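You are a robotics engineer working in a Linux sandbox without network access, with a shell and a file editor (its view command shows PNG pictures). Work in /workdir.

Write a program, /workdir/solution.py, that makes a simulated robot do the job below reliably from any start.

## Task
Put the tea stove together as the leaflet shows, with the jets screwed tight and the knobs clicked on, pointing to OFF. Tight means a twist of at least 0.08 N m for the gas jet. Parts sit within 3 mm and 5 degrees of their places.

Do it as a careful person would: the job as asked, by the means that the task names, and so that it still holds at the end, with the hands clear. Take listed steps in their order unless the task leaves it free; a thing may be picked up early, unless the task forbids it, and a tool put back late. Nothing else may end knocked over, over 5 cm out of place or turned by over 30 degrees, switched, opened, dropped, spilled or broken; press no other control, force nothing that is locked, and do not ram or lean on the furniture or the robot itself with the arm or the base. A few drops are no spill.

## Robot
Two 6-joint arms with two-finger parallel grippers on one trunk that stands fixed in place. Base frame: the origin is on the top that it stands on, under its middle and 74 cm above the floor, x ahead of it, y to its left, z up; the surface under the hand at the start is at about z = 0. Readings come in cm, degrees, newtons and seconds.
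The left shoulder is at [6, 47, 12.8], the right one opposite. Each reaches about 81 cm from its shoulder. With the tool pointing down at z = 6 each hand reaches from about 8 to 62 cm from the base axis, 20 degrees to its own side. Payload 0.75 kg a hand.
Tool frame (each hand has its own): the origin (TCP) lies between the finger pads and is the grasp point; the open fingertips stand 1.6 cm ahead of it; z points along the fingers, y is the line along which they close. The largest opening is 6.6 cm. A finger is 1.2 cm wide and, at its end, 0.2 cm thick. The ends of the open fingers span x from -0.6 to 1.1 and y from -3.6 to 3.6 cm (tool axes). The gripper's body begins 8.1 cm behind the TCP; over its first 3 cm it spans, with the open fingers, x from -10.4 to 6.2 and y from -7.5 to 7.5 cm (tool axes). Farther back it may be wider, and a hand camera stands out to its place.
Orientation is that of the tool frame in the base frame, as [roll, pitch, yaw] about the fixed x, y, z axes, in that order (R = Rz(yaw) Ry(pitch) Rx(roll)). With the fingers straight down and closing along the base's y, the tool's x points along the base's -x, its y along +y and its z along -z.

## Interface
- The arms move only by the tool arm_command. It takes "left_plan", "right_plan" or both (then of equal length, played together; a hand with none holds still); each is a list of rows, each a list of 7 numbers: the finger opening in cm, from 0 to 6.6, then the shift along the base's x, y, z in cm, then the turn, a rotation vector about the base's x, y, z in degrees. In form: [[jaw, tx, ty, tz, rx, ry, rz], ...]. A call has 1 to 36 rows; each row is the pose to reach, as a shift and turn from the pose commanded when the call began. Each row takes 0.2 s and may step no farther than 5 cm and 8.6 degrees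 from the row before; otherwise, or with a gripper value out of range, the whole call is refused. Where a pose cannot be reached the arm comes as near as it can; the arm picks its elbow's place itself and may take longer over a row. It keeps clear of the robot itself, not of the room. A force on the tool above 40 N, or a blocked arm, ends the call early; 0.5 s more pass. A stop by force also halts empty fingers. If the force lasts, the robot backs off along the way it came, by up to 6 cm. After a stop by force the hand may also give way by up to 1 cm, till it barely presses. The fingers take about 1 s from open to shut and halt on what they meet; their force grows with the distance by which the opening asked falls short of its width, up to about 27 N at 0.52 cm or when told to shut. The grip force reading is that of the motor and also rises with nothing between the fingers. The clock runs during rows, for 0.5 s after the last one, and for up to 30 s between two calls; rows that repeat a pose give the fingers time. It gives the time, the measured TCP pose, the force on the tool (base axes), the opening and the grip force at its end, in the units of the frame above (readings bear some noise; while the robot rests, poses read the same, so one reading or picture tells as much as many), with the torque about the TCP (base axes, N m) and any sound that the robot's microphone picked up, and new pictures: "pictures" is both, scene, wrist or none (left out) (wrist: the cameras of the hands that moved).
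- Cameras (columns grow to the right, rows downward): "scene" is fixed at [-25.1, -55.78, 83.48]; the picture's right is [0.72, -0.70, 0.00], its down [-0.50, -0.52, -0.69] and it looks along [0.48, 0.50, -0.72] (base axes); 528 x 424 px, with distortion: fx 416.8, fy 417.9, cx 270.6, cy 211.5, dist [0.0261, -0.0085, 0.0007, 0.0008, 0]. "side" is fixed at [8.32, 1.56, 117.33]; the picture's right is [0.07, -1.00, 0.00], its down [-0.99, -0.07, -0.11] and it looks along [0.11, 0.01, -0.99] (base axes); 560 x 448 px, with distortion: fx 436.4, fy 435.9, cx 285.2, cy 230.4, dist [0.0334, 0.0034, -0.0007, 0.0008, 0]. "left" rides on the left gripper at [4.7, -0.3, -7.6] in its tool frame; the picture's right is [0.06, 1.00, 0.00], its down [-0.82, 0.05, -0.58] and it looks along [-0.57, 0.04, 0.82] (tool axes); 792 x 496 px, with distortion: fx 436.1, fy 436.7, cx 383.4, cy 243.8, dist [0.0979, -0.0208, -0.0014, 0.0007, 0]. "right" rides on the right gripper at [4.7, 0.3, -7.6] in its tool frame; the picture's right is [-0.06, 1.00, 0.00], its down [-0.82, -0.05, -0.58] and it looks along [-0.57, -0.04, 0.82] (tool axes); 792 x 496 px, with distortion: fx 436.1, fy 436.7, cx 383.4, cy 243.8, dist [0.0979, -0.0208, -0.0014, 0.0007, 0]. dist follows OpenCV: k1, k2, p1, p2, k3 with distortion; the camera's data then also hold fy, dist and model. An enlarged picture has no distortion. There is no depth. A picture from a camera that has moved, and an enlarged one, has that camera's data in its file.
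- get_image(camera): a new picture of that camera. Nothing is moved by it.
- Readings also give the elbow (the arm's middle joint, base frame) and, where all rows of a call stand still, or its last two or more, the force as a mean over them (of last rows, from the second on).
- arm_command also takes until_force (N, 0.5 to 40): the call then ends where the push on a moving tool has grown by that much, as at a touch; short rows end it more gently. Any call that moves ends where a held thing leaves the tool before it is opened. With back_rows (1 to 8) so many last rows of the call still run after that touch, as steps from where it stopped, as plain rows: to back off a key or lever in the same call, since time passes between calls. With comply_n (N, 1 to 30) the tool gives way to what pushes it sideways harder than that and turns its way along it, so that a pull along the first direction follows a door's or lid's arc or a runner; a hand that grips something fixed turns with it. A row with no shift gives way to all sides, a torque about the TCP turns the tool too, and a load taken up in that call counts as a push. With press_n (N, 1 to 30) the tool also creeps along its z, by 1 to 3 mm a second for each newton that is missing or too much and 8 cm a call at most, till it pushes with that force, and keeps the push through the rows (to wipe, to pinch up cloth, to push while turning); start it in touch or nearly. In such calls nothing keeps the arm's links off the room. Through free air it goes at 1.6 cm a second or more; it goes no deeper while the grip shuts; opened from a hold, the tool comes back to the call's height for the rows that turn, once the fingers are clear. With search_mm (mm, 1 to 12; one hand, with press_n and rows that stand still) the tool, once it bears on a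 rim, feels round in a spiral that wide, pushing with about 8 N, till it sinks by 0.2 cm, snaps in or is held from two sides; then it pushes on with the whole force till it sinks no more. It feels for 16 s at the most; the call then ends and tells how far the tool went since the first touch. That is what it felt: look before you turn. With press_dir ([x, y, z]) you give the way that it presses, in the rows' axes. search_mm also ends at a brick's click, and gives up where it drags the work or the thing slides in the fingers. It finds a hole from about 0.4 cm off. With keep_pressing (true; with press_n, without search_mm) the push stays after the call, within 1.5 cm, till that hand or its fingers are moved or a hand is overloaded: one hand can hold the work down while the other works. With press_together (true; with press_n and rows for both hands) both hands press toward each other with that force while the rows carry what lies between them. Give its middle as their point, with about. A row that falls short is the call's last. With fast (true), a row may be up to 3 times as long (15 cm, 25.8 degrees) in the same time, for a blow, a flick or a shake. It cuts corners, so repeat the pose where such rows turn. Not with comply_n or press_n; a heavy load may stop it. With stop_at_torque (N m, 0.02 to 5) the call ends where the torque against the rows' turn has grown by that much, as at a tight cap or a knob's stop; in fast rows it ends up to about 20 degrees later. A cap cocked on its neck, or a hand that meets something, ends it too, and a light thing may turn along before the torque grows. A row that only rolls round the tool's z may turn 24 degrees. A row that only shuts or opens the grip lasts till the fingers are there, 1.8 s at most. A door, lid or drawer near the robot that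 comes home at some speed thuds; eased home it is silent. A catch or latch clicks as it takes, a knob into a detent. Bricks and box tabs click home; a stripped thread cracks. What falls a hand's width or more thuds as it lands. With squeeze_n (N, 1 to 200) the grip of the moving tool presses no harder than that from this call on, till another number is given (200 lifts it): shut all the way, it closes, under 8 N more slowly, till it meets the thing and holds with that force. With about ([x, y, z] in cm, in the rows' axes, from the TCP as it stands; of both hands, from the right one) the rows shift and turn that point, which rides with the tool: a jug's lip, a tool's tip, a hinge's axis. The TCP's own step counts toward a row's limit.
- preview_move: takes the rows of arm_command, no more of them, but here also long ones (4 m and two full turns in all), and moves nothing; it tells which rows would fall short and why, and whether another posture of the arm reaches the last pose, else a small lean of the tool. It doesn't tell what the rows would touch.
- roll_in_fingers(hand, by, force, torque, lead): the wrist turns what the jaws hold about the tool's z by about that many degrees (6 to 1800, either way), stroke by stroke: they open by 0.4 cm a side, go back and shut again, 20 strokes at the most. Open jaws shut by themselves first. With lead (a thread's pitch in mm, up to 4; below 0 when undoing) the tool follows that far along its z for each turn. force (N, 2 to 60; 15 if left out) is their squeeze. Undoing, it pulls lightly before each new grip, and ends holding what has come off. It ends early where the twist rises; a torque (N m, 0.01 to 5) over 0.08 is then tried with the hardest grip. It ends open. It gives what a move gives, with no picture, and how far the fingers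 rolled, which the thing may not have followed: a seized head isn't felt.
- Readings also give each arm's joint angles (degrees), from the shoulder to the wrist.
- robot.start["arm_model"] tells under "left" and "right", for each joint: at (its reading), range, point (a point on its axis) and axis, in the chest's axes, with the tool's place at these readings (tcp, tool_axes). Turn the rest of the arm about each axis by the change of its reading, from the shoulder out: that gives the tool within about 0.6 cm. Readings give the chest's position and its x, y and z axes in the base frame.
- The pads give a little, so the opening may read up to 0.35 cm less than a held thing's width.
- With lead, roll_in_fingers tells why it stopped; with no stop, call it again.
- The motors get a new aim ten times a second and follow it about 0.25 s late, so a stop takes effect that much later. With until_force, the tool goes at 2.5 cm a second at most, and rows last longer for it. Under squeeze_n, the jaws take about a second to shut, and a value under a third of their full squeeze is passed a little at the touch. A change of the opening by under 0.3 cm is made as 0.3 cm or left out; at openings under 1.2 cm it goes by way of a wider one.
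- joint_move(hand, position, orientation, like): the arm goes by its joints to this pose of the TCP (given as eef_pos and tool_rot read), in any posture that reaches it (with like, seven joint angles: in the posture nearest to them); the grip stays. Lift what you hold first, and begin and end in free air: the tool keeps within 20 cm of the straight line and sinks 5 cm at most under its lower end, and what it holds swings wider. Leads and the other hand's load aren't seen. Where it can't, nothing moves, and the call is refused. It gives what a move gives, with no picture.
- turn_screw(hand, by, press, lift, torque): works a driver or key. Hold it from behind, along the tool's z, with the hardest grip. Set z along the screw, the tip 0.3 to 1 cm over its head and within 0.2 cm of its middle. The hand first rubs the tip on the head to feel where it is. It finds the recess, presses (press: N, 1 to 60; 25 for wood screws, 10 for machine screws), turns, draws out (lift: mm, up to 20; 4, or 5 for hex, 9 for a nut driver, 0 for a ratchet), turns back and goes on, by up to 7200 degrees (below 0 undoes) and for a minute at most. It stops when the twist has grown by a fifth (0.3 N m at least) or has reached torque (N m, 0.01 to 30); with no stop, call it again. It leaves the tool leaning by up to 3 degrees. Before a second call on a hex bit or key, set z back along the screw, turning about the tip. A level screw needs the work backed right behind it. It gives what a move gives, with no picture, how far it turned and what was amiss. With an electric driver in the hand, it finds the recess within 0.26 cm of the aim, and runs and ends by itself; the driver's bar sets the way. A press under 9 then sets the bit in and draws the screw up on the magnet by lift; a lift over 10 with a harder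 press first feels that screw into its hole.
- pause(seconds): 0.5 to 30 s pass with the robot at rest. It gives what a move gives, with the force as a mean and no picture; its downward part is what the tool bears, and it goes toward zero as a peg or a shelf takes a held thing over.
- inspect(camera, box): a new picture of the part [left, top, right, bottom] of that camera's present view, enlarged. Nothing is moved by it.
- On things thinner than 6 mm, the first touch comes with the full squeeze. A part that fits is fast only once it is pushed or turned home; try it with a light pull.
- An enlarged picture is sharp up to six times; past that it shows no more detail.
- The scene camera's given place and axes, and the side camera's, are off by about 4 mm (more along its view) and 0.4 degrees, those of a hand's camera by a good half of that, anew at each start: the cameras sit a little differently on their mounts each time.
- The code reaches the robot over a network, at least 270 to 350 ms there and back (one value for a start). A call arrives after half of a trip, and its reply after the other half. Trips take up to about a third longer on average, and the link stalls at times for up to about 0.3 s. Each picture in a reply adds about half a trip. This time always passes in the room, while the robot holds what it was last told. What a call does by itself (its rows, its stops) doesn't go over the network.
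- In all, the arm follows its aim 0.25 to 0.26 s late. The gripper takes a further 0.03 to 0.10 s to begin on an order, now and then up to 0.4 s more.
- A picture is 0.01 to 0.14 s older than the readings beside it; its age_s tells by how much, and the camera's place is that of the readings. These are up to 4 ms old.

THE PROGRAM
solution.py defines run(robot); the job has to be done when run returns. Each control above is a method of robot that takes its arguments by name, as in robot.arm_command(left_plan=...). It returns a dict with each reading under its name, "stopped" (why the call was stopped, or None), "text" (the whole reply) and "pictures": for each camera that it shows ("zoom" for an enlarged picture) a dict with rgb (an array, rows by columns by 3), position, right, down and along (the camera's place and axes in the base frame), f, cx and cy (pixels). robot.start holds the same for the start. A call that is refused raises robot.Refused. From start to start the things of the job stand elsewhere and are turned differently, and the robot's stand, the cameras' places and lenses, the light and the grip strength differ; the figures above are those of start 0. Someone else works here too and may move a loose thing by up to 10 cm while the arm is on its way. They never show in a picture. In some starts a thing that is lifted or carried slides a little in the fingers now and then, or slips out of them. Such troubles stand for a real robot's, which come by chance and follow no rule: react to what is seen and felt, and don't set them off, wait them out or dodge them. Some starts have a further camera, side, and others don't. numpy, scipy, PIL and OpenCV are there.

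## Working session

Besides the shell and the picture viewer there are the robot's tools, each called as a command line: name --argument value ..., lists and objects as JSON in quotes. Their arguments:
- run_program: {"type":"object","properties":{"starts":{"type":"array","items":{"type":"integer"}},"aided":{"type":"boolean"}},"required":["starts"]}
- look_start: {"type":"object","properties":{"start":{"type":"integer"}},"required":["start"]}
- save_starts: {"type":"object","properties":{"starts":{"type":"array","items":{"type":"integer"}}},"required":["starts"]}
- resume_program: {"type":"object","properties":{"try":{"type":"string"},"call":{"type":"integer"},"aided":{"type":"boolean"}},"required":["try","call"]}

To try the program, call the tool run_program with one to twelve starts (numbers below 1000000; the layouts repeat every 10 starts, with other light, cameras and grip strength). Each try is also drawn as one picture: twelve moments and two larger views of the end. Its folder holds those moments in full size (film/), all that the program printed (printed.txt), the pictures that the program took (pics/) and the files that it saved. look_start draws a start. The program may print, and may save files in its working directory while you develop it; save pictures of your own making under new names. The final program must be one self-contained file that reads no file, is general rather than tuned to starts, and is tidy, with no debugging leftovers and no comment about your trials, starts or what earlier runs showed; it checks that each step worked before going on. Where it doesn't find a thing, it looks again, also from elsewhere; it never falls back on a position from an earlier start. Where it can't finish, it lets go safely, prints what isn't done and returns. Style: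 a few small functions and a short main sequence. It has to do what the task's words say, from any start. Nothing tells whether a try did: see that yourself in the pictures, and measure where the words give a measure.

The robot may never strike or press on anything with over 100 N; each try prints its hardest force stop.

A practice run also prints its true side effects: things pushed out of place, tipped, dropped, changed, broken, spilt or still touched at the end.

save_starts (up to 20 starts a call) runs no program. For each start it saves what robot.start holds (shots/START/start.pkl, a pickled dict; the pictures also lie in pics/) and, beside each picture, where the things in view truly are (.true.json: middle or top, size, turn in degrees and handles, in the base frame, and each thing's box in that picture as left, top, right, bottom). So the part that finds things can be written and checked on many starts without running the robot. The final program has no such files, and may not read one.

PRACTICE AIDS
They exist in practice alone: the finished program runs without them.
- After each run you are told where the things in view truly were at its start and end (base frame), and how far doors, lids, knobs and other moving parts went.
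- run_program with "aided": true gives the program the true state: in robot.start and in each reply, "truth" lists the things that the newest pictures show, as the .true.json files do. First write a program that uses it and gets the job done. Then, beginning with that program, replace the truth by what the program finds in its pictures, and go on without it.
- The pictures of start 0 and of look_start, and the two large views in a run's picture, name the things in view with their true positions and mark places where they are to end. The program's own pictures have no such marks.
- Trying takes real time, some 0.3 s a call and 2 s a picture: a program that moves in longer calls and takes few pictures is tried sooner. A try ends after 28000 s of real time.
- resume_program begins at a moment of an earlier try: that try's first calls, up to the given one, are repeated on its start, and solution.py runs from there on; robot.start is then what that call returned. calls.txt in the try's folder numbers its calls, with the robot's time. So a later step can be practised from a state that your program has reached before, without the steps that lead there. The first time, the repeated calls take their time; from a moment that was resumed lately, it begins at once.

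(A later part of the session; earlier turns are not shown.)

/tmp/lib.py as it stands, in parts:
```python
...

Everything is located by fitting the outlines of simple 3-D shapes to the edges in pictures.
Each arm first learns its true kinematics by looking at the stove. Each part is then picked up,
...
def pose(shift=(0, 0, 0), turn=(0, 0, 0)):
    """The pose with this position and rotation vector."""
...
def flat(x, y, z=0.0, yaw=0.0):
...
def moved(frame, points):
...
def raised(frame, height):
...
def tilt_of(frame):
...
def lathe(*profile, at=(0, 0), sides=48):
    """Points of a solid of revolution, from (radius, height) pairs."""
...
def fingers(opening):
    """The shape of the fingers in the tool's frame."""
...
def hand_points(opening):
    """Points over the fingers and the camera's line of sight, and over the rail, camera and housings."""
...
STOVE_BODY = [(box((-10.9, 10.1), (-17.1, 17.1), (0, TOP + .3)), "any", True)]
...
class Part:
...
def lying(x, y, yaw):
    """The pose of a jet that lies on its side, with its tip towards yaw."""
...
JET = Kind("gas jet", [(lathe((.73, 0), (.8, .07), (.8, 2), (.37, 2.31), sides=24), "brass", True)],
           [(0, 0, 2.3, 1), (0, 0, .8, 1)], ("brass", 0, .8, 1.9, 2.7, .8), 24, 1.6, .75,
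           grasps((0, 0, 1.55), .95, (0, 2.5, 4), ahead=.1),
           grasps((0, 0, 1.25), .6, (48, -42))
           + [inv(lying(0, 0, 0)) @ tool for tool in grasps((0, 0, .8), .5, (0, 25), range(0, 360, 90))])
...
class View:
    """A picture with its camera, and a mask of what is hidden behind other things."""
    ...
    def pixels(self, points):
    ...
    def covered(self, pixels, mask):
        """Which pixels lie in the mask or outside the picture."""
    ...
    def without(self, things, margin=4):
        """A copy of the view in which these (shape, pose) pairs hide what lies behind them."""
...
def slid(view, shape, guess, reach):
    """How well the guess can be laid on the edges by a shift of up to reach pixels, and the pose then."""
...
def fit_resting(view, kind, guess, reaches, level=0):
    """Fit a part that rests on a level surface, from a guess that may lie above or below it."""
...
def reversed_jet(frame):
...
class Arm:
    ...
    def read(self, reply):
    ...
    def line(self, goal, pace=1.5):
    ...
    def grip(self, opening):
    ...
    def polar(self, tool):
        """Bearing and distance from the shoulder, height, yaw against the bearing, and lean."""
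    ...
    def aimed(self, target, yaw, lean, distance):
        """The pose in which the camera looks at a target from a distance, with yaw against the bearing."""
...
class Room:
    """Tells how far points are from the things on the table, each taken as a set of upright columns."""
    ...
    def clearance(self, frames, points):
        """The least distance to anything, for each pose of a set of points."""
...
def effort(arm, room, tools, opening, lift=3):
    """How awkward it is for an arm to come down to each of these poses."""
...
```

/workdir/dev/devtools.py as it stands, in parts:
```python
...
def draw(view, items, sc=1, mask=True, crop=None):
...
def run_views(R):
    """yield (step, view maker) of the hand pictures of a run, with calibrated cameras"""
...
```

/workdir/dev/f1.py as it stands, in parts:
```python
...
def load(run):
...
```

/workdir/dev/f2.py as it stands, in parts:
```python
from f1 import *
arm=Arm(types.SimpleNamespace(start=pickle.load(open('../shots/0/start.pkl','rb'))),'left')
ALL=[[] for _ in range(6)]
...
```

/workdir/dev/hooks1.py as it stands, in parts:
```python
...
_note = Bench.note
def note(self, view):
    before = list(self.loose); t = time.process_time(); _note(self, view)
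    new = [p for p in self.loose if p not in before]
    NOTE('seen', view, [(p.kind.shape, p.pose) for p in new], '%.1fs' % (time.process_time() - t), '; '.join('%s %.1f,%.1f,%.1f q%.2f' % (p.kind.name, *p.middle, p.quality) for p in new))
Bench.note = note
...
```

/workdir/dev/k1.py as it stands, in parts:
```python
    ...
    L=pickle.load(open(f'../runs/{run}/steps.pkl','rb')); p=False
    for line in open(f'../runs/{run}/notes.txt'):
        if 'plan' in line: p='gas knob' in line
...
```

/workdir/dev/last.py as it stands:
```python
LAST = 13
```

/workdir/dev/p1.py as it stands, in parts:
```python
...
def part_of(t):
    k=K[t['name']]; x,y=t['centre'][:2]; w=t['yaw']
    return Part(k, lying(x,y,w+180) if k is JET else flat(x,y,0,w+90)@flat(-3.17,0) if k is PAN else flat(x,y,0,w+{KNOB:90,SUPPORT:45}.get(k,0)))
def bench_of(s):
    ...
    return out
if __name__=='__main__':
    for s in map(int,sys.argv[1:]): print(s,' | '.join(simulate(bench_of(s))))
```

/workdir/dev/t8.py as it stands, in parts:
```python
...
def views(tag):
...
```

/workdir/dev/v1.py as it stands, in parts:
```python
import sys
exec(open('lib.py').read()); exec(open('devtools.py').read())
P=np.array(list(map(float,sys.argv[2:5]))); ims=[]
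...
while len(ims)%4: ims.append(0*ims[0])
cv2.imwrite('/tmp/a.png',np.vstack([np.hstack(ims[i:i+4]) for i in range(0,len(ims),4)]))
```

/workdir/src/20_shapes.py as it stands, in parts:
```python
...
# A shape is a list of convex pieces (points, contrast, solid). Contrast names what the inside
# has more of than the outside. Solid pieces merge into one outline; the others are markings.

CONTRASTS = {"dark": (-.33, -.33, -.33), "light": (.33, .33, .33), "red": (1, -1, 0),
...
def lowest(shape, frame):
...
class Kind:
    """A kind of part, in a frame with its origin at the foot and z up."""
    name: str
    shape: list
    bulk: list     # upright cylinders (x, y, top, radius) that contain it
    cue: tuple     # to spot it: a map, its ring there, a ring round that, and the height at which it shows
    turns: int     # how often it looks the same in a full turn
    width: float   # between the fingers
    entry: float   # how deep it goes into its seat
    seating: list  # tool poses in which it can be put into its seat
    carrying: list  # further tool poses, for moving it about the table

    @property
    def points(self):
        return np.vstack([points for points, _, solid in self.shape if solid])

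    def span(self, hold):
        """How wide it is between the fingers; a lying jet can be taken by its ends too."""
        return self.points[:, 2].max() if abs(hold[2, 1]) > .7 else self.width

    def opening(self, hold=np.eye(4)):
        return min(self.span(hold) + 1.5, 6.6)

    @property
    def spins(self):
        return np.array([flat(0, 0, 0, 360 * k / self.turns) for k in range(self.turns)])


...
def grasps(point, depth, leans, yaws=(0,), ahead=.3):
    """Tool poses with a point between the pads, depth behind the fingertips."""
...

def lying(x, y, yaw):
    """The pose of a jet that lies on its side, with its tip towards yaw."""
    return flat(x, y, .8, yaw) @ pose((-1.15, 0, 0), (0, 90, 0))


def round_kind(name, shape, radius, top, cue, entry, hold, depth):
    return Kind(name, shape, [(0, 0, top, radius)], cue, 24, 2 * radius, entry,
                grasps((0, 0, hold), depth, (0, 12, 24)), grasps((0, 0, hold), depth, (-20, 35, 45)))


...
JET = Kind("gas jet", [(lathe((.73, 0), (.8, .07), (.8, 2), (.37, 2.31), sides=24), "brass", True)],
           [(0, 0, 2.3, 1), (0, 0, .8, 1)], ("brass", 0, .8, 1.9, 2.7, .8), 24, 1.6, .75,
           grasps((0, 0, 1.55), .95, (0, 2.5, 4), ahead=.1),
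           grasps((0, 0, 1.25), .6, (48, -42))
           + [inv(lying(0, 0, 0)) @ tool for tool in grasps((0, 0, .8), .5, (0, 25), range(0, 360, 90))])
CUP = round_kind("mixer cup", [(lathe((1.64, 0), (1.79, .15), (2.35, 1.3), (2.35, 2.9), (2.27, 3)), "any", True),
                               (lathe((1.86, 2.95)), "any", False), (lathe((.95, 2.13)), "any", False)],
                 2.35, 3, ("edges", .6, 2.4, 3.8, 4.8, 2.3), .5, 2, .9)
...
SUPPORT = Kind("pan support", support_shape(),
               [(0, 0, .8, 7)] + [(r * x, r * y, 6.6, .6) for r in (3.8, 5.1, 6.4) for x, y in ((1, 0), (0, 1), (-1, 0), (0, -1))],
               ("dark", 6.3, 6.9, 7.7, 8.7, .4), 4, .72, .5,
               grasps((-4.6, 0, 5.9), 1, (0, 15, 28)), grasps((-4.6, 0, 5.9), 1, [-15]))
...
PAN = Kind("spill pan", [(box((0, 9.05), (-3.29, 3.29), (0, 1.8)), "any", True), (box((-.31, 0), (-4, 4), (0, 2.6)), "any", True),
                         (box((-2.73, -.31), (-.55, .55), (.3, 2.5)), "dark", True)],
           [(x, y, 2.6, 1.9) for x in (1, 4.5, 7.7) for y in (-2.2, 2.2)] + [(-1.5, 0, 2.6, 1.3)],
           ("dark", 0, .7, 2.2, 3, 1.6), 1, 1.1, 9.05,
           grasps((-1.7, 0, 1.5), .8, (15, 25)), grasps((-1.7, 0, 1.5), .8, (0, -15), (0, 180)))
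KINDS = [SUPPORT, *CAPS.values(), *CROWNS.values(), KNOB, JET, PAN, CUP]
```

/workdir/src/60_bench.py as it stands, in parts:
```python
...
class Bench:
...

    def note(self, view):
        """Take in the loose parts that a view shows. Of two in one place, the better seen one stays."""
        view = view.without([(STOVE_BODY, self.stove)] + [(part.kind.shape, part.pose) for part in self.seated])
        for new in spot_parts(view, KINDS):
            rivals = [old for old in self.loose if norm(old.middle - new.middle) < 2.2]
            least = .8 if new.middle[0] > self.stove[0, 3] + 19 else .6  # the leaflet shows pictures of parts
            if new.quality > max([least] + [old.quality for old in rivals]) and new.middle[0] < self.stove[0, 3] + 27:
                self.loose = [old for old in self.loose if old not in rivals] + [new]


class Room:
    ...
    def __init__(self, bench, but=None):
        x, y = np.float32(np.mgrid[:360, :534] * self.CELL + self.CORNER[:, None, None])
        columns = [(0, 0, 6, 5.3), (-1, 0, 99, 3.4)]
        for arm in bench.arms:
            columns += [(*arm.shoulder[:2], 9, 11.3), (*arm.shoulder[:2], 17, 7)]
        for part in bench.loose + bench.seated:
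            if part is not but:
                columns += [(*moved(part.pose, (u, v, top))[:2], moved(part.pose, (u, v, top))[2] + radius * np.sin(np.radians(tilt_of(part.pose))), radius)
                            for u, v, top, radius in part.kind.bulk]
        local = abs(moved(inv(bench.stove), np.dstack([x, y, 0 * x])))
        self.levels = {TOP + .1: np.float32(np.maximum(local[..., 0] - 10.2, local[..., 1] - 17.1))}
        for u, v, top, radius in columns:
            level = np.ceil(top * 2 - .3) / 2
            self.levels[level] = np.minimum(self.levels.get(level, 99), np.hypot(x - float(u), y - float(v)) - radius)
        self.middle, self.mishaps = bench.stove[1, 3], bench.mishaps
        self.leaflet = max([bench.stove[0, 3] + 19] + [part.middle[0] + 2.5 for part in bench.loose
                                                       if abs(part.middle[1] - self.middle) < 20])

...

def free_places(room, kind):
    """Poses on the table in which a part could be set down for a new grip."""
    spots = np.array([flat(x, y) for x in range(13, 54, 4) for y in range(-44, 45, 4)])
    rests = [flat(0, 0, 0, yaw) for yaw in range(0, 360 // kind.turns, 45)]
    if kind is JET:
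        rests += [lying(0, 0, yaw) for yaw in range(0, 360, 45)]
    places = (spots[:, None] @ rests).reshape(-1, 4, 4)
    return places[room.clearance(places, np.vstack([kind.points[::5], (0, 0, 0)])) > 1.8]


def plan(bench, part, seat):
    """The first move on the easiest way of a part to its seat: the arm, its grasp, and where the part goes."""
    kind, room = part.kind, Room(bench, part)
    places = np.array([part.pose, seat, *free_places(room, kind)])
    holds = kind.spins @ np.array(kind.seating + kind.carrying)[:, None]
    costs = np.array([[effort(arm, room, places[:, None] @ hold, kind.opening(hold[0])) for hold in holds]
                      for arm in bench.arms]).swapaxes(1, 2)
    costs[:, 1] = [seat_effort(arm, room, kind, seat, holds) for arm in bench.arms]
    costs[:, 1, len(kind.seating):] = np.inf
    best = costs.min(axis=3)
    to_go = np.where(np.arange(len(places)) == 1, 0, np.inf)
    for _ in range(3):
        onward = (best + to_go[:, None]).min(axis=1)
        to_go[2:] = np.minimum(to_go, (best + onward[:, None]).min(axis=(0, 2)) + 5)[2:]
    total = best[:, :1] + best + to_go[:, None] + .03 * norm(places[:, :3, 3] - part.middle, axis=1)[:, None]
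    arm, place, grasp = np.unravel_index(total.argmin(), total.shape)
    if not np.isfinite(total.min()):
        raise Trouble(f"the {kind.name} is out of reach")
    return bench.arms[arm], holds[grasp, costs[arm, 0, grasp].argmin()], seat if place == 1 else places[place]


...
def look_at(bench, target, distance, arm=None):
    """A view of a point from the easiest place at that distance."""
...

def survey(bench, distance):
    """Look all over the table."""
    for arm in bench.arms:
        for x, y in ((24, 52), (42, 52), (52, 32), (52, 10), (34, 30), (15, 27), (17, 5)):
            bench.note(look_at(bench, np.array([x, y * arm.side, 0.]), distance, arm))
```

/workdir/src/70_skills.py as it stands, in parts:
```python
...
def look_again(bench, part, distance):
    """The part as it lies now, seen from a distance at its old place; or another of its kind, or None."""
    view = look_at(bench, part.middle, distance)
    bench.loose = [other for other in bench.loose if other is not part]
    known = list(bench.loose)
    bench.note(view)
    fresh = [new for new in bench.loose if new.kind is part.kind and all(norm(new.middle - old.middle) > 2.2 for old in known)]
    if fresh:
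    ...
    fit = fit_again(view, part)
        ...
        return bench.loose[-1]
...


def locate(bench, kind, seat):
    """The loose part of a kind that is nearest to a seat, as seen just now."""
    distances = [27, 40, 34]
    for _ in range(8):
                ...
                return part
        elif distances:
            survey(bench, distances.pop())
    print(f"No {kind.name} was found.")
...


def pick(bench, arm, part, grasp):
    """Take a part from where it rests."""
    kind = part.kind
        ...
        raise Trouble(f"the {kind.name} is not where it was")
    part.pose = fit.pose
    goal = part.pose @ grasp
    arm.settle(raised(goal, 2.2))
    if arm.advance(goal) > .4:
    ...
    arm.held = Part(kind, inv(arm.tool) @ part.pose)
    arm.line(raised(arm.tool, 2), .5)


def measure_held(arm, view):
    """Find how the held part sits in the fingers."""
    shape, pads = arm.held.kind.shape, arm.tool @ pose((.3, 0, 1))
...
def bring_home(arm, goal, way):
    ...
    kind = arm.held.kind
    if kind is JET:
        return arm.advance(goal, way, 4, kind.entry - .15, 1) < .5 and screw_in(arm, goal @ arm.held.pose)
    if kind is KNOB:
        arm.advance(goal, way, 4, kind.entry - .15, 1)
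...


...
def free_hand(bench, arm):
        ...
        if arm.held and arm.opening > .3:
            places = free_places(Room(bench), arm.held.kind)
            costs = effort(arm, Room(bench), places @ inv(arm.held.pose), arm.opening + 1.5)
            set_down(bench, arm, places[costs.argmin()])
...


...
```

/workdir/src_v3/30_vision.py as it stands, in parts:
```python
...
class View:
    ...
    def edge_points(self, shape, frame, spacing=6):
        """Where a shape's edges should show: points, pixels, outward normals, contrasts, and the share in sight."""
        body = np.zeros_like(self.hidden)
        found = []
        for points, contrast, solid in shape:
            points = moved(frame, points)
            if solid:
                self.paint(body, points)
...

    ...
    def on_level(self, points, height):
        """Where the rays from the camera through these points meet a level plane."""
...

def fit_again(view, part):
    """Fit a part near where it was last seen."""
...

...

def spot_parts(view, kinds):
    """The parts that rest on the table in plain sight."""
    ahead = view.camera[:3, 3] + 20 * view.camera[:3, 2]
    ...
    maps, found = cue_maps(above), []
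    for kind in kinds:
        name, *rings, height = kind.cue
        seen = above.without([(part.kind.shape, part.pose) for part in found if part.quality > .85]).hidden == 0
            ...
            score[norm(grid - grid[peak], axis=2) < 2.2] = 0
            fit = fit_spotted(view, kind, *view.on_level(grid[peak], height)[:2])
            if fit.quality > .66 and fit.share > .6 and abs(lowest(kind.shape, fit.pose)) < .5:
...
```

```bash
cd /workdir/dev; cat > cov.py <<'E'
exec(open('p1.py').read().split("if __name__")[0])
def chosen(b,arm,target,distance):
    room = Room(b)
    tools = np.array([arm.aimed(target, yaw, lean, distance) for yaw in range(-120, 121, 20) for lean in range(-45, 31, 15)])
    sight = moved(arm.mount, np.linspace((0, 0, 0), np.array([0, -.22, 1]) * (distance - 3.5), 20))
    cost = (effort(arm, room, tools, 6.6, 0) + 6 * np.exp(-room.clearance(tools, sight))
            + 6 * (1 + (tools @ arm.mount)[:, 2, 2]) + 9 * np.exp(-room.clearance(tools, hand_points(6.6)[0]) / 2))
    return tools[cost.argmin()],cost.min()
def cover(b,pts,distance,pic):
    X,Y=np.mgrid[70:-5:-.5,66:-66:-.5]; G=np.dstack([X,Y,0*X+1]); n=np.zeros(X.shape); best=np.full(X.shape,99.)
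    for arm in b.arms:
        for x,y in pts:
            t,c=chosen(b,arm,np.array([x,y*arm.side,0.]),distance)
            if arm.name=='right': print((x,y),'%.1f'%c,arm.polar(t)[[0,1,2,3,5]].round())
            v=View(pic[arm.name],t@arm.mount).without([(fingers(6.6),t),(STOVE_BODY,b.stove)],5)
            ok=np.ones(X.shape,bool)
            for d in ((0,0,0),(2.5,0,0),(-2.5,0,0),(0,2.5,0),(0,-2.5,0)): ok&=~v.covered(v.pixels(G+d),v.hidden)&(moved(inv(v.camera),G)[...,2]>1)
            dist=norm(G-v.camera[:3,3],axis=2); ok&=dist<1.45*distance; n+=ok
    return cv2.applyColorMap(np.uint8(np.clip(n,0,4)*60),cv2.COLORMAP_JET)
if __name__=='__main__':
    b=bench_of(0); b.loose=[]; pic=pickle.load(open('../shots/0/start.pkl','rb'))['pictures']
    ims=[cover(b,eval(a),int(d),pic) for d,a in zip(sys.argv[1::2],sys.argv[2::2])]
    im=np.vstack([cv2.resize(i,None,fx=3,fy=3,interpolation=0) for i in ims])
    for k in range(len(ims)):
        for x in range(0,70,10): cv2.putText(im,str(x),(0,k*450+(70-x)*6),0,.4,(255,255,255)); cv2.line(im,(0,k*450+(70-x)*6),(999,k*450+(70-x)*6),(128,128,128))
        for y in range(-60,61,20): cv2.putText(im,str(y),((66-y)*6,k*450+12),0,.4,(255,255,255))
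    cv2.imwrite('/tmp/a.png',im)
E
python3 cov.py 34 "((24, 52), (42, 52), (52, 32), (52, 10), (34, 30), (15, 27), (17, 5))" 34 "((24, 52), (42, 52), (52, 32), (52, 10), (34, 30), (17, 29), (5, 27), (9, 14), (19, 3))"
```

```text
(24, 52) 1.2 [-14.  17.  26.  -2.  15.]
(42, 52) 1.2 [-7. 34. 26. -1. 15.]
(52, 32) 1.7 [19. 40. 25. -1.  0.]
(52, 10) 3.0 [ 39.  44.  21.  -1. -15.]
(34, 30) 0.9 [32. 31. 26. -1. 15.]
(15, 27) 0.9 [67. 20. 26. -1. 15.]
(17, 5) 1.4 [76. 35. 25. -1.  0.]
(24, 52) 1.2 [-14.  17.  26.  -2.  15.]
(42, 52) 1.2 [-7. 34. 26. -1. 15.]
(52, 32) 1.7 [19. 40. 25. -1.  0.]
(52, 10) 3.0 [ 39.  44.  21.  -1. -15.]
(34, 30) 0.9 [32. 31. 26. -1. 15.]
(17, 29) 1.0 [60. 19. 26. -1. 15.]
(5, 27) 1.1 [94. 18. 26. -1. 15.]
(9, 14) 1.1 [86. 31. 26. -1. 15.]
(19, 3) 1.5 [74. 37. 25. -1.  0.]
```

View /tmp/a.png

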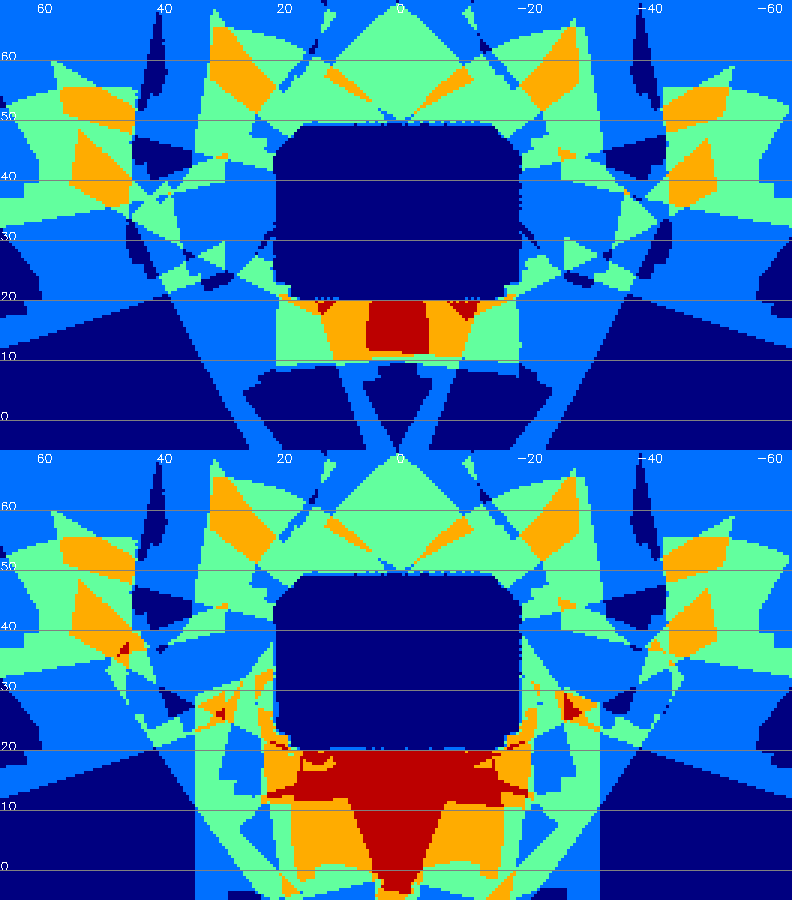

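```bash
cd /workdir/dev; cat > cov2.py <<'E'
exec(open('cov.py').read().split("if __name__=='__main__':\n    b=bench_of(0)")[0])
b=bench_of(0); b.loose=[]; pic=pickle.load(open('../shots/0/start.pkl','rb'))['pictures']
def pts(rings,off): return [tuple(np.round((6+r*np.cos(np.radians(a+off)),47-r*np.sin(np.radians(a+off))))) for r,A in rings for a in A]
R=eval(sys.argv[1])
ims=[cover(b,pts(R,off),d,pic) for d,off in eval(sys.argv[2])]
im=np.vstack([cv2.resize(i,None,fx=3,fy=3,interpolation=0) for i in ims])
for k in range(len(ims)):
    for x in range(0,70,10): cv2.putText(im,str(x),(0,k*450+(70-x)*6),0,.4,(255,255,255)); cv2.line(im,(0,k*450+(70-x)*6),(999,k*450+(70-x)*6),(128,128,128))
    for y in range(-60,61,20): cv2.putText(im,str(y),((66-y)*6,k*450+12),0,.4,(255,255,255))
    for s in (47,-47): cv2.circle(im,((66-s)*6,k*450+64*6),14*6,(255,255,255))
cv2.imwrite('/tmp/a.png',im)
E
python3 cov2.py "((14,(85,35,-15)),(29,(-20,10,45,85)),(44,(75,42,18,-8)))" "((34,0),(30,12))" | tr '\n' ' '
```

```text
(np.float64(7.0), np.float64(33.0)) 1.6 [87. 19. 26. -1. 30.] (np.float64(17.0), np.float64(39.0)) 1.7 [37. 18. 26. -1. 30.] (np.float64(20.0), np.float64(51.0)) 1.4 [-15.  19.  26.  -1.  30.] (np.float64(33.0), np.float64(57.0)) 1.3 [-19.  27.  26.  -1.  15.] (np.float64(35.0), np.float64(42.0)) 0.8 [11. 27. 26. -1. 15.] (np.float64(27.0), np.float64(26.0)) 0.8 [46. 28. 26. -1. 15.] (np.float64(9.0), np.float64(18.0)) 0.8 [85. 27. 26. -1. 15.] (np.float64(17.0), np.float64(4.0)) 1.4 [72. 36. 25. 24.  0.] (np.float64(39.0), np.float64(18.0)) 2.2 [37. 36. 25. 24. -0.] (np.float64(48.0), np.float64(33.0)) 1.3 [19. 36. 25. -1.  0.] (np.float64(50.0), np.float64(53.0)) 1.3 [-7. 36. 25. -1.  0.] (np.float64(4.0), np.float64(33.0)) 1.5 [99. 18. 22. -1. 30.] (np.float64(16.0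), np.float64(37.0)) 1.5 [46. 18. 22. -1. 30.] (np.float64(20.0), np.float64(48.0)) 1.5 [-3. 18. 22. -1. 30.] (np.float64(35.0), np.float64(51.0)) 0.8 [-7. 28. 22. -1. 15.] (np.float64(33.0), np.float64(36.0)) 0.8 [23. 28. 22. -1. 15.] (np.float64(22.0), np.float64(23.0)) 0.8 [57. 27. 22. -1. 15.] (np.float64(2.0), np.float64(18.0)) 1.0 [96. 28. 22. 41. 15.] (np.float64(8.0), np.float64(3.0)) 2.7 [ 82.  44.  22. -94.  30.] (np.float64(32.0), np.float64(11.0)) 30.5 [53. 43. 22. 61. 15.] (np.float64(44.0), np.float64(25.0)) 1.2 [31. 37. 21. -1.  0.] (np.float64(50.0), np.float64(44.0)) 1.2 [ 4. 37. 21. -1.  0.] 
```

View /tmp/a.png

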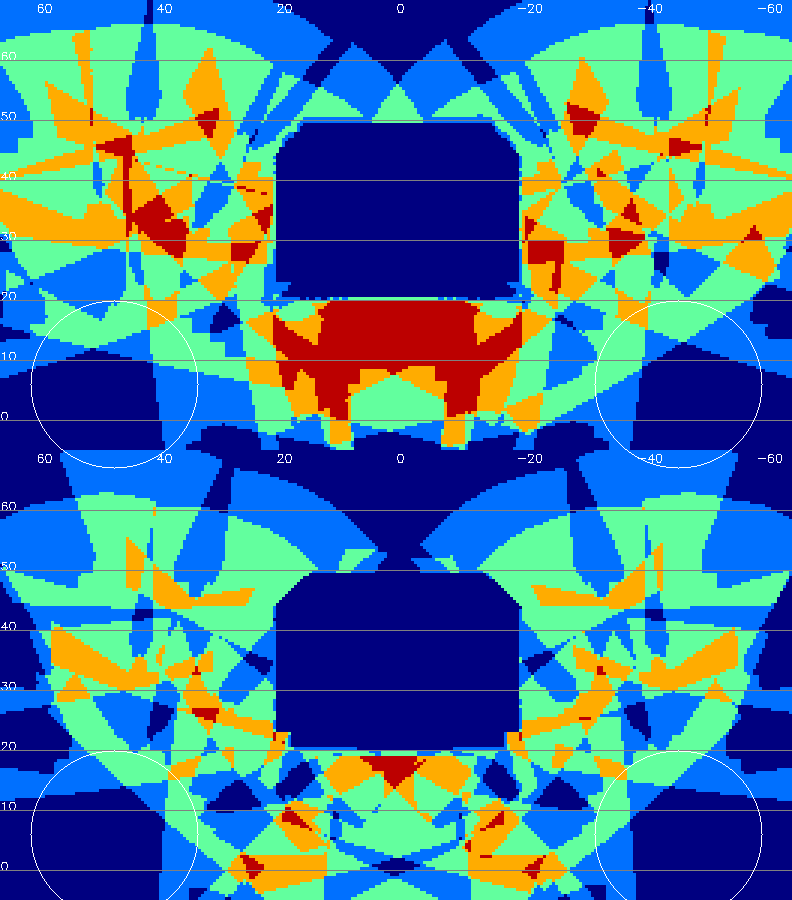

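```bash
cd /workdir/dev; cat > j1.py <<'E'
exec(open('lib.py').read()); exec(open('devtools.py').read())
from multiprocessing import Pool
def work(R):
    out=[]
    picks=[float(l.split()[0]) for l,prev in zip(open(R+'/notes.txt').read().split('\n'),[0]*99999) if ' pick #' in l]
    L=open(R+'/notes.txt').read().split('\n'); kind=None; T=[]
    for l in L:
        if ' plan ' in l: kind='gas jet' in l
        if ' pick #' in l and kind: T.append(float(l.split()[0]))
    for s,mk in run_views(R):
        if any(abs(s['t']-t)<.06 for t in T):
            v=mk(); c=moved(s['tool'],(.3,0,1.2)); best=None
            G=[lying(c[0],c[1],yaw) for yaw in range(0,180,10)]+[flat(c[0],c[1])]
            r=sorted((slid(v,JET.shape,g,45) for g in G),key=lambda p:-p[0])
            fits=[fit_resting(v,JET,g,(14,9,5,3,2)) for _,g in r[:3]]
            f=max(fits,key=lambda f:f.closeness)
            if tilt_of(f.pose)<45: continue
            a=fit_resting(v,JET,f.pose,(9,5,3,2)); b=fit_resting(v,JET,reversed_jet(f.pose),(9,5,3,2))
            if b.closeness>a.closeness: a,b=b,a
            px=v.pixels(Part(JET,a.pose).middle).astype(int); im=draw(v,[(JET.shape,a.pose)]); im=cv2.getRectSubPix(im,(160,160),(float(px[0]),float(px[1])))
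            cv2.putText(im,'%s %.0f'%(R[-2:],s['t']),(2,12),0,.45,(0,255,255)); cv2.putText(im,'%.2f/%.2f %.2f/%.2f'%(a.quality,b.quality,a.closeness,b.closeness),(2,155),0,.42,(0,255,255))
            out.append(im)
    return out
if __name__=='__main__':
    ims=sum(Pool(4).map(work,sorted(glob.glob('../runs/035_*'))),[])
    while len(ims)%7: ims.append(0*ims[0])
    cv2.imwrite('/tmp/a.png',np.vstack([np.hstack(ims[i:i+7]) for i in range(0,len(ims),7)]))
E
nproc; time python3 j1.py
```

```text
2
real	0m3.194s
user	0m5.711s
sys	0m0.238s
```

View /tmp/a.png

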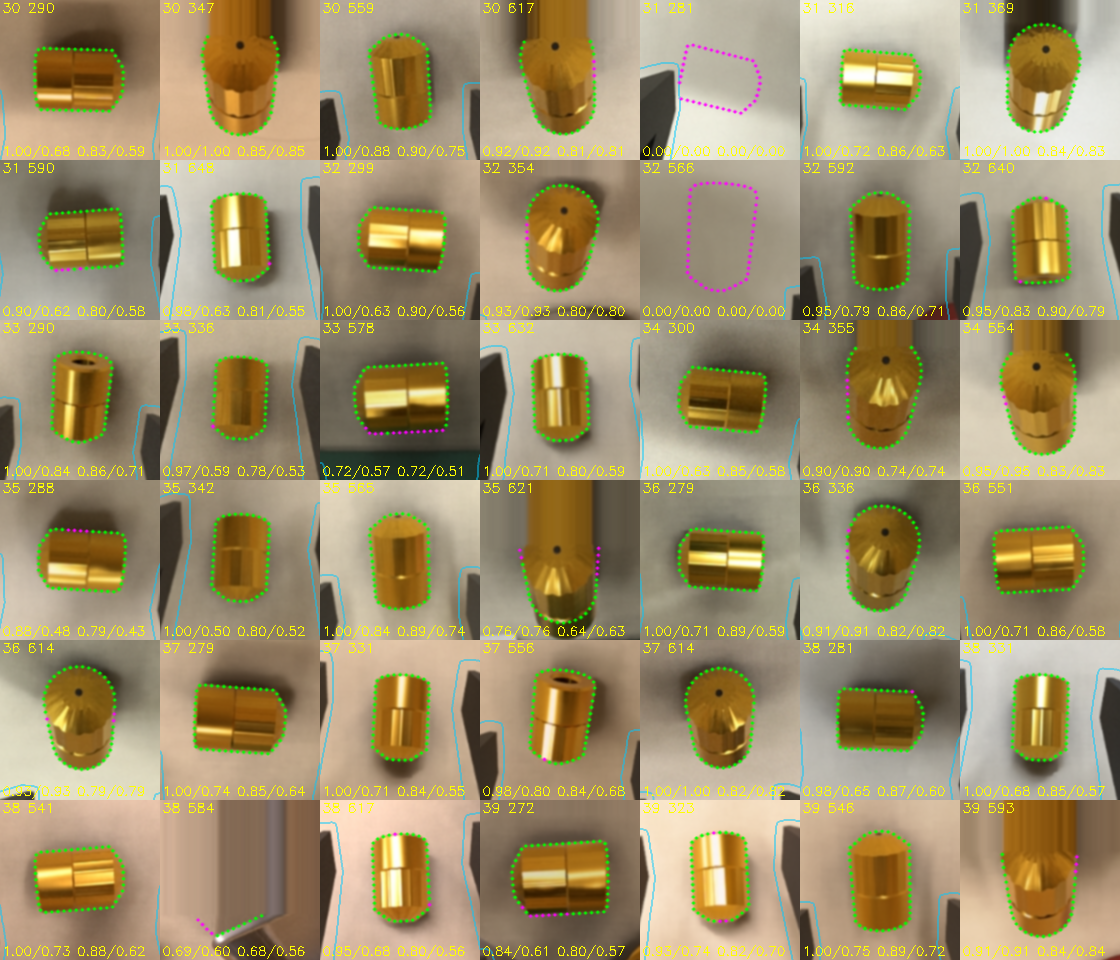

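```bash
cd /workdir; cp -r src src_v4; cat > /tmp/sub.py <<'E'
def sub(path, old, new):
    s = open(path).read()
    assert s.count(old) == 1, (path, s.count(old), old[:60])
    open(path, 'w').write(s.replace(old, new))
E
cat > /tmp/e1.py <<'E'
exec(open('/tmp/sub.py').read())
S='src/20_shapes.py'; V='src/30_vision.py'; B='src/60_bench.py'; K='src/70_skills.py'
sub(S,'''# has more of than the outside. Solid pieces merge into one outline; the others are markings.
''','''# has more of than the outside. Solid pieces merge into one outline; the others are markings,
# which face down if they lie at the foot, and else up.
''')
sub(S,'''    carrying: list  # further tool poses, for moving it about the table
''','''    carrying: list  # further tool poses, for moving it about the table
    tipped: tuple = ()  # for a round part: how it rests on its side, and on its head
''')
sub(S,'''def lying(x, y, yaw):
    """The pose of a jet that lies on its side, with its tip towards yaw."""
    return flat(x, y, .8, yaw) @ pose((-1.15, 0, 0), (0, 90, 0))


def round_kind(name, shape, radius, top, cue, entry, hold, depth):
    return Kind(name, shape, [(0, 0, top, radius)], cue, 24, 2 * radius, entry,
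                grasps((0, 0, hold), depth, (0, 12, 24)), grasps((0, 0, hold), depth, (-20, 35, 45)))
''','''def tipped(radius, top):
    return pose((-top / 2, 0, radius), (0, 90, 0)), pose((0, 0, top), (0, 180, 0))


def round_kind(name, shape, radius, top, cue, entry, hold, depth):
    righting = grasps((0, 0, hold), .45, (48, -42)) + grasps((0, 0, min(hold, top - 1)), .4, (132, -138))
    return Kind(name, shape, [(0, 0, top, radius)], cue, 24, 2 * radius, entry, grasps((0, 0, hold), depth, (0, 12, 24)),
                grasps((0, 0, hold), depth, (-20, 35)) + righting, tipped(radius, top))
''')
sub(S,'''           [(0, 0, 2.3, 1), (0, 0, .8, 1)], ("brass"''','''           [(0, 0, 2.3, 1)], ("brass"''')
sub(S,'''           + [inv(lying(0, 0, 0)) @ tool for tool in grasps((0, 0, .8), .5, (0, 25), range(0, 360, 90))])''',
'''           + [inv(tipped(.8, 2.3)[0]) @ tool for tool in grasps((0, 0, .8), .5, (0, 25), range(0, 360, 90))],
           tipped(.8, 2.3))''')
sub(S,'''(lathe((1.86, 2.95)), "any", False), (lathe((.95, 2.13)), "any", False)],''','''(lathe((1.86, 2.95)), "any", False), (lathe((.95, 2.13)), "any", False),
                               (lathe((1.66, 0)), "any", False), (lathe((1.05, 0)), "any", False)],''')
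sub(V,'''        body = np.zeros_like(self.hidden)
        found = []
        for points, contrast, solid in shape:
            points = moved(frame, points)
''','''        body, eye = np.zeros_like(self.hidden), moved(inv(frame), self.camera[:3, 3])
        found = []
        for points, contrast, solid in shape:
            if not solid and (eye[2] > points[0, 2]) != (points[0, 2] > 0):
                continue
            points = moved(frame, points)
''')
a=open(V).read(); i=a.index('def fit_again'); j=a.index('def spot_parts')
a=a[:i]+'''def both_ways(kind, frame):
    """The pose; for a lying jet, which looks much the same end for end, also the reversed one."""
    return [frame, frame @ kind.tipped[1]] if kind is JET and tilt_of(frame) > 45 else [frame]


def fit_again(view, part):
    """Fit a part near where it was last seen."""
    kind = part.kind
    level = lowest(kind.shape, part.pose)
    return max((fit_resting(view, kind, slid(view, kind.shape, guess, 45)[1], (14, 9, 5, 3, 2), level * (level > 1))
                for guess in both_ways(kind, part.pose)), key=lambda fit: fit.closeness)


def fit_spotted(view, kind, spot, may_tip):
    """Fit a part on the table, near the spot where its cue showed, however it is turned."""
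    def best_of(rests, reach):
        reach = int(view.focal[0] / norm(view.camera[:3, 3] - spot) * reach) + 1
        ranked = sorted((slid(view, kind.shape, flat(*spot[:2]) @ rest, reach) for rest in rests), key=lambda pair: -pair[0])
        return max((fit_resting(view, kind, guess, (5, 3, 2, 2)) for _, frame in ranked[:3] for guess in both_ways(kind, frame)),
                   key=lambda fit: fit.closeness)

    sideways = [flat(0, 0, 0, yaw) @ rest for rest in kind.tipped[:1] for yaw in range(0, 180 if kind is JET else 360, 15)]
    upright = [flat(0, 0, 0, yaw) @ flat(1.5 * (kind is PAN), 0) for yaw in range(0, 360 // kind.turns, 6 if kind in (PAN, SUPPORT) else 15)]
    if kind is JET:
        return best_of(upright + sideways, .8)
    fits = [best_of(upright, .8)]
    if may_tip and kind.tipped and fits[0].quality < .85:
        fits += [best_of(sideways, 1.6), best_of(kind.tipped[1:], 1.2)]
    return max(fits, key=lambda fit: fit.quality + .1 * (fit is fits[0]))


'''+a[j:]
open(V,'w').write(a)
sub(V,'''def spot_parts(view, kinds):
    """The parts that rest on the table in plain sight."""''','''def spot_parts(view, sought=None):
    """The parts that rest on the table in plain sight; one of the kind sought may have fallen over."""''')
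sub(V,'    for kind in kinds:\n','    for kind in KINDS:\n')
sub(V,'fit_spotted(view, kind, *view.on_level(grid[peak], height)[:2])','fit_spotted(view, kind, view.on_level(grid[peak], height), kind is sought)')
sub(B,'def note(self, view):','def note(self, view, sought=None):')
sub(B,'spot_parts(view, KINDS)','spot_parts(view, sought)')
sub(B,'''            if part is not but:
                columns += [(*moved(part.pose, (u, v, top))[:2], moved(part.pose, (u, v, top))[2] + radius * np.sin(np.radians(tilt_of(part.pose))), radius)
                            for u, v, top, radius in part.kind.bulk]
''','''            if part is but:
                continue
            if tilt_of(part.pose) > 45:
                columns.append((*part.middle * (1, 1, 2), part.kind.bulk[0][3] + .5))
            else:
                columns += [(*moved(part.pose, column[:3]), column[3]) for column in part.kind.bulk]
''')
sub(B,'''def free_places(room, kind):
    """Poses on the table in which a part could be set down for a new grip."""''','''def free_places(room, kind, sideways):
    """Poses on the table in which a part could be set down for a new grip: upright, and if asked on its side too."""''')
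sub(B,'''    if kind is JET:
        rests += [lying(0, 0, yaw) for yaw in range(0, 360, 45)]
''','''    if sideways and kind.tipped:
        rests += [flat(0, 0, 0, yaw) @ kind.tipped[0] for yaw in range(0, 360, 45)]
''')
sub(B,'*free_places(room, kind)])','*free_places(room, kind, kind is JET or tilt_of(part.pose) > 45)])')
a=open(B).read(); i=a.index('def survey')
open(B,'w').write(a[:i]+'''def survey(bench, distance, offset=0, sought=None):
    """Look all over the table; an offset gives other views."""
    for arm in bench.arms:
        for x, y in ((20, 51), (33, 57), (50, 53), (48, 33), (52, 10), (35, 42), (27, 26), (17, 39), (7, 33), (9, 18), (17, 4)):
            bench.note(look_at(bench, np.array([x + offset, (y - offset) * arm.side, 0.]), distance, arm), sought)
''')
sub(K,'    bench.note(view)\n','    bench.note(view, part.kind)\n')
sub(K,'distances = [27, 40, 34]','surveys = [(27, 0), (40, -3), (32, 3)]')
sub(K,'''        elif distances:
            survey(bench, distances.pop())''','''        elif surveys:
            survey(bench, *surveys.pop(), kind)''')
sub(K,'''    """Take a part from where it rests."""''','''    """Take a part from where it rests; tell whether that was done, or a close look calls for another grasp."""''')
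sub(K,'''    part.pose = fit.pose
    goal = part.pose @ grasp
''','''    part.pose, expected = fit.pose, part.pose
    if part.pose[:3, 2] @ expected[:3, 2] < 0:
        return False
    goal = part.pose @ grasp
''')
sub(K,'''    arm.line(raised(arm.tool, 2), .5)


def measure_held''','''    arm.line(raised(arm.tool, 2), .5)
    return True


def measure_held''')
sub(K,'''            pick(bench, arm, part, grasp)
''','''            if not pick(bench, arm, part, grasp):
                continue
''')
sub(K,'''            places = free_places(Room(bench), arm.held.kind)
''','''            places = free_places(Room(bench), arm.held.kind, tilt_of(arm.tool @ arm.held.pose) > 45)
''')
sub('dev/hooks1.py','''def note(self, view):
    before = list(self.loose); t = time.process_time(); _note(self, view)''','''def note(self, view, sought=None):
    before = list(self.loose); t = time.process_time(); _note(self, view, sought)''')
sub('dev/hooks1.py',"'%s %.1f,%.1f,%.1f q%.2f' % (p.kind.name, *p.middle, p.quality)","'%s %.1f,%.1f,%.1f t%.0f q%.2f' % (p.kind.name, *p.middle, tilt_of(p.pose), p.quality)")
sub('dev/p1.py','lying(x,y,w+180) if','flat(x,y,0,w+180)@JET.tipped[0] if')
E
python3 /tmp/e1.py && ./build.sh dev/hooks1.py dev/last.py && grep -n "lying(\|reversed_jet" src/*.py; cd dev; time python3 p1.py 0 3 5 6; cd ..; ./states.sh 035_start34; ./nn.sh 035_start34 2 5 30 150
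```

```text
0 gaje: L l-0 y-23 e0 >(49,43) L l48 y-87 e5 >(45,44) L l-0 y4 e0 >e1 | gaje: R l-0 y-59 e1 >(41,-39) R l48 y80 e5 >(37,-44) R l-0 y-6 e0 >e1 | micu: L l-0 y1 e0 >e1 | micu: R l-0 y0 e0 >e1 | laflcr: R l-42 y20 e2 >(37,-44) R l24 y-6 e2 >e6 | smflcr: R l12 y-9 e4 >e1 | labuca: L l24 y-137 e5 >e3 | smbuca: R l12 y0 e1 >e2 | pasu: L l0 y22 e0 >e1 | pasu: R l-0 y38 e0 >e1 | gakn: L l-20 y120 e3 >(25,24) L l-0 y-84 e1 >e1 | gakn: R l-0 y38 e1 >e2 | sppa: R l-15 y-101 e2 >(13,-12) R l15 y12 e1 >e4
3 gaje: L l-0 y32 e0 >(13,21) L l-42 y-14 e2 >(13,16) L l-0 y2 e0 >e6 | gaje: R l-15 y126 e2 >(14,-20) R l-42 y102 e3 >(13,-20) R l-0 y14 e0 >e1 | micu: L l12 y-4 e1 >e2 | micu: R l-0 y-1 e0 >e1 | laflcr: R l24 y125 e4 >e5 | smflcr: L l-0 y6 e1 >(17,0) R l12 y13 e1 >e1 | labuca: L l24 y38 e2 >e4 | smbuca: R l12 y-145 e4 >e2 | pasu: L l15 y44 e1 >e1 | pasu: R l-0 y40 e0 >e1 | gakn: L l35 y3 e15 b1.3 >(41,24) L l-0 y78 e1 >e1 | gakn: R l0 y46 e1 >e0 | sppa: R l15 y116 e3 >e2
5 gaje: L l-5 y-69 e1 >(14,16) L l-42 y-101 e3 >(13,-4) R l2 y-6 e1 >e16 | gaje: R l0 y-18 e1 >(26,-4) R l48 y-67 e5 >(21,-8) R l-0 y36 e0 >e0 | micu: L l24 y4 e1 >e2 | micu: R l-0 y6 e0 >e0 | laflcr: R l-20 y12 e3 >(21,-4) R l24 y-11 e2 >e3 | smflcr: L l-0 y-8 e0 >(17,4) R l12 y-18 e1 >e1 | labuca: R l24 y-12 e3 >e4 | smbuca: R l-0 y-37 e1 >e2 | pasu: L l15 y-22 e1 >e3 | pasu: R l0 y-3 e0 >e0 | gakn: R l0 y123 e2 >(17,0) L l-0 y-13 e1 >e2 | gakn: R l20 y-5 e6 f0.4 >(45,-36) R l-0 y-105 e2 >e0 | sppa: R l15 y35 e1 >e2
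6 gaje: L l-0 y91 e3 >(14,20) L l48 y77 e5 >(13,20) L l-0 y0 e0 >e0 | gaje: R l10 y-26 e1 >(18,-21) L l48 y36 e6 >(13,20) L l-0 y0 e0 >e4 | micu: L l-0 y37 e1 >e0 | micu: R l24 y21 e2 >e2 | laflcr: R l-20 y10 e1 >(17,-8) L l12 y19 e2 >e1 | smflcr: L l12 y13 e1 >e3 | labuca: L l-42 y12 e2 >(17,28) L l-0 y15 e1 >e2 | smbuca: R l24 y-3 e2 >e4 | pasu: L l0 y-31 e0 >e1 | pasu: R l15 y22 e1 >e1 | gakn: L l-0 y-154 e21 b1.0 >e0 | gakn: R l-0 y87 e1 >e1 | sppa: L l-15 y-137 e5 f0.6 >(17,8) L l15 y-16 e1 >e2
state 0 t=252.6 call 115
state 1 t=523.2 call 270
state 2 t=729.1 call 379
state 3 t=802.0 call 426
 729.1 STATE 2
 749.5 plan mixer cup left [11.73 19.14  1.54] [-78.37  28.75   2.82  -0.35   0.02   0.     0.  ] seat
 756.5 pick #36 q0.92 n205 s1.00 [ 0.03  0.01  0.02  0.03  0.04 -2.7 ]
 766.3   adv [0.06 0.01 0.01 0.21 0.06 0.27] 1.86:5 1.38:5 1.02:6 0.70:5 0.46:5 0.31:5 0.15:5 -0.01:5
 768.2 gripped 4.45 [0.03 0.01 0.03 0.3  0.17 0.17]
 779.3 held #37 q0.92 n201 s0.78 [-0.02  0.01 -0.01 -0.14 -0.03 -1.25]
 784.1 held #39 q0.95 n202 s0.78 [-0.    0.    0.   -0.03 -0.04 -0.56]
 791.8   adv [-0.    0.07  0.02 -0.   -0.27  0.13] 0.80:4 0.55:4 0.29:4 0.09:1 -0.02:-2
 791.8 lowered [-0.    0.07 -0.08 -0.   -0.27  0.13]
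 802.0 check #42 q0.96 n131 s1.00 [ 0.09  0.03  0.03  0.09  0.22 14.21]
 802.0 STATE 3
 816.7 plan mixer cup right [ 37.77 -46.52   1.37] [ 0.86 32.08  2.65 -0.96 -0.01  0.06 -0.  ] seat
 823.6 pick #44 q0.90 n206 s1.00 [0.   0.   0.11 0.06 0.06 1.47]
 833.4   adv [-0.09  0.04  0.04  0.39  0.5  -0.22] 1.91:5 1.47:4 1.06:5 0.78:5 0.50:5 0.27:4 0.11:5 -0.04:5
 835.3 gripped 4.45 [-0.09 -0.    0.06  0.49  0.6  -0.22]
 839.6 reply stopped in row 5 (right hand): the held thing left the tool; the commanded pose is now the measured one
 839.6 RETRY the right arm stopped: stopped in row 5 (right hand): the held thing left the tool; the commanded pose is now the measured one
 851.1 again #46 q0.15 n102 s1.00 [ 3.36  0.73  0.   -0.   -0.   -0.67]
 866.7 plan mixer cup right [ 44.64 -43.05   1.17] [  5.91  38.95   2.56  26.42   0.03 -12.07  -0.  ] seat
 875.8 pick #49 q0.25 n196 s0.93 [-0.14 -0.3  -0.05 -0.04  0.11  0.88]
 875.8 RETRY the mixer cup is not where it was
 886.4 again #51 q0.66 n106 s1.00 [ 0.07 -0.2   0.24  0.03  0.    6.45]
 902.6 plan mixer cup right [ 44.61 -43.02   1.21] [  5.49  38.96   2.49 -62.61  -0.08  -0.05   0.  ] seat
 911.1 pick #54 q0.41 n207 s1.00 [ 0.09  0.1   0.22  0.04  0.05 -1.77]
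 911.1 RETRY the mixer cup is not where it was
 925.3 again #56 q0.64 n107 s1.00 [ 0.06 -0.22  0.24  0.02 -0.01  8.41]
 933.6 again #58 q0.62 n66 s1.00 [ 0.12 -0.01  0.26  0.   -0.02 -1.34]
1079.0 again #74 q0.66 n106 s1.00 [-0.12  0.19  0.07 -0.03  0.02  6.86]
1086.4 again #76 q0.58 n65 s1.00 [-0.02  0.04 -0.02  0.   -0.04  3.6 ]
1361.0 TROUBLE 3 mixer cup
real	0m23.393s
user	0m23.333s
sys	0m0.204s
```

```bash
cd /workdir; cat > /tmp/e2.py <<'E'
exec(open('/tmp/sub.py').read())
S='src/20_shapes.py'
sub(S,'''    righting = grasps((0, 0, hold), .45, (48, -42)) + grasps((0, 0, min(hold, top - 1)), .4, (132, -138))
    return Kind(name, shape, [(0, 0, top, radius)], cue, 24, 2 * radius, entry, grasps((0, 0, hold), depth, (0, 12, 24)),
                grasps((0, 0, hold), depth, (-20, 35)) + righting, tipped(radius, top))
''','''    on_head = [inv(tipped(radius, top)[1]) @ tool for tool in grasps((0, 0, max(top - hold, .9)), .55, (48, -42))]
    return Kind(name, shape, [(0, 0, top, radius)], cue, 24, 2 * radius, entry, grasps((0, 0, hold), depth, (0, 12, 24)),
                grasps((0, 0, hold), depth, (-42, -20, 35, 48)) + on_head, tipped(radius, top))
''')
E
python3 /tmp/e2.py; echo "LAST = 5" > dev/last.py; ./build.sh dev/hooks1.py dev/last.py
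```

```text
(no output)
```

resume_program --try "035_start34" --call 426

```text
start 34: the program ran to its end; ended at 1034 s after 143 calls; force stops 0; side effects: none; picture: runs/036_start34/film.png
truly, at the start (base frame, cm): pan support middle [40.1, 27.5, 3.3], turned -163.0 degrees; mixer cup middle [12.6, 19.4, 1.5], turned -110.0 degrees; large flame crown middle [18.6, -31.0, 1.0], turned 174.0 degrees; large burner cap middle [42.0, 43.6, 0.9], turned -11.0 degrees; pan support middle [41.2, -28.8, 3.3], turned -82.0 degrees; mixer cup middle [38.4, -46.5, 1.5], turned 124.0 degrees; small flame crown middle [29.0, 50.7, 1.0], turned -166.0 degrees; small burner cap middle [20.0, -16.8, 0.9], turned 31.0 degrees; spill pan middle [15.7, 1.0, 1.3], turned -171.0 degrees; gas jet middle [17.3, 13.2, 0.8], turned 3.0 degrees; gas knob middle [8.7, -14.8, 1.3], turned 177.0 degrees; gas jet middle [26.9, -34.3, 0.8], turned -91.0 degrees; gas knob middle [12.7, -22.8, 1.3], turned -39.0 degrees
truly, at the end (base frame, cm): pan support middle [40.1, 27.5, 3.3], turned -163.0 degrees; mixer cup middle [36.9, 8.4, 7.0], turned -90.0 degrees; large flame crown middle [36.9, 8.3, 8.7], turned 61.0 degrees; large burner cap middle [42.0, 43.6, 0.9], turned -11.0 degrees; pan support middle [41.2, -28.8, 3.3], turned -82.0 degrees; mixer cup middle [36.9, -8.5, 7.0], turned 150.0 degrees; small flame crown middle [29.0, 50.7, 1.0], turned -166.0 degrees; small burner cap middle [20.0, -16.8, 0.9], turned 31.0 degrees; spill pan middle [15.7, 1.0, 1.3], turned -171.0 degrees; gas jet middle [36.9, 8.5, 6.7], turned 40.0 degrees; gas knob middle [8.7, -14.8, 1.3], turned 177.0 degrees; gas jet middle [36.9, -8.5, 6.7], turned -4.0 degrees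; gas knob middle [12.7, -22.8, 1.3], turned -39.0 degrees
state (0, 0.0, '/workdir/runs/035_start34/state_802.0.pkl')
Trying again, as the right arm stopped: stopped in row 5 (right hand): the held thing left the tool; the commanded pose is now the measured one.
Trying again, as the right arm stopped: stopped in row 6 (right hand): the held thing left the tool; the commanded pose is now the measured one.
ALL DONE
real 194s, cpu 9s, sim 1034s, calls 145
```

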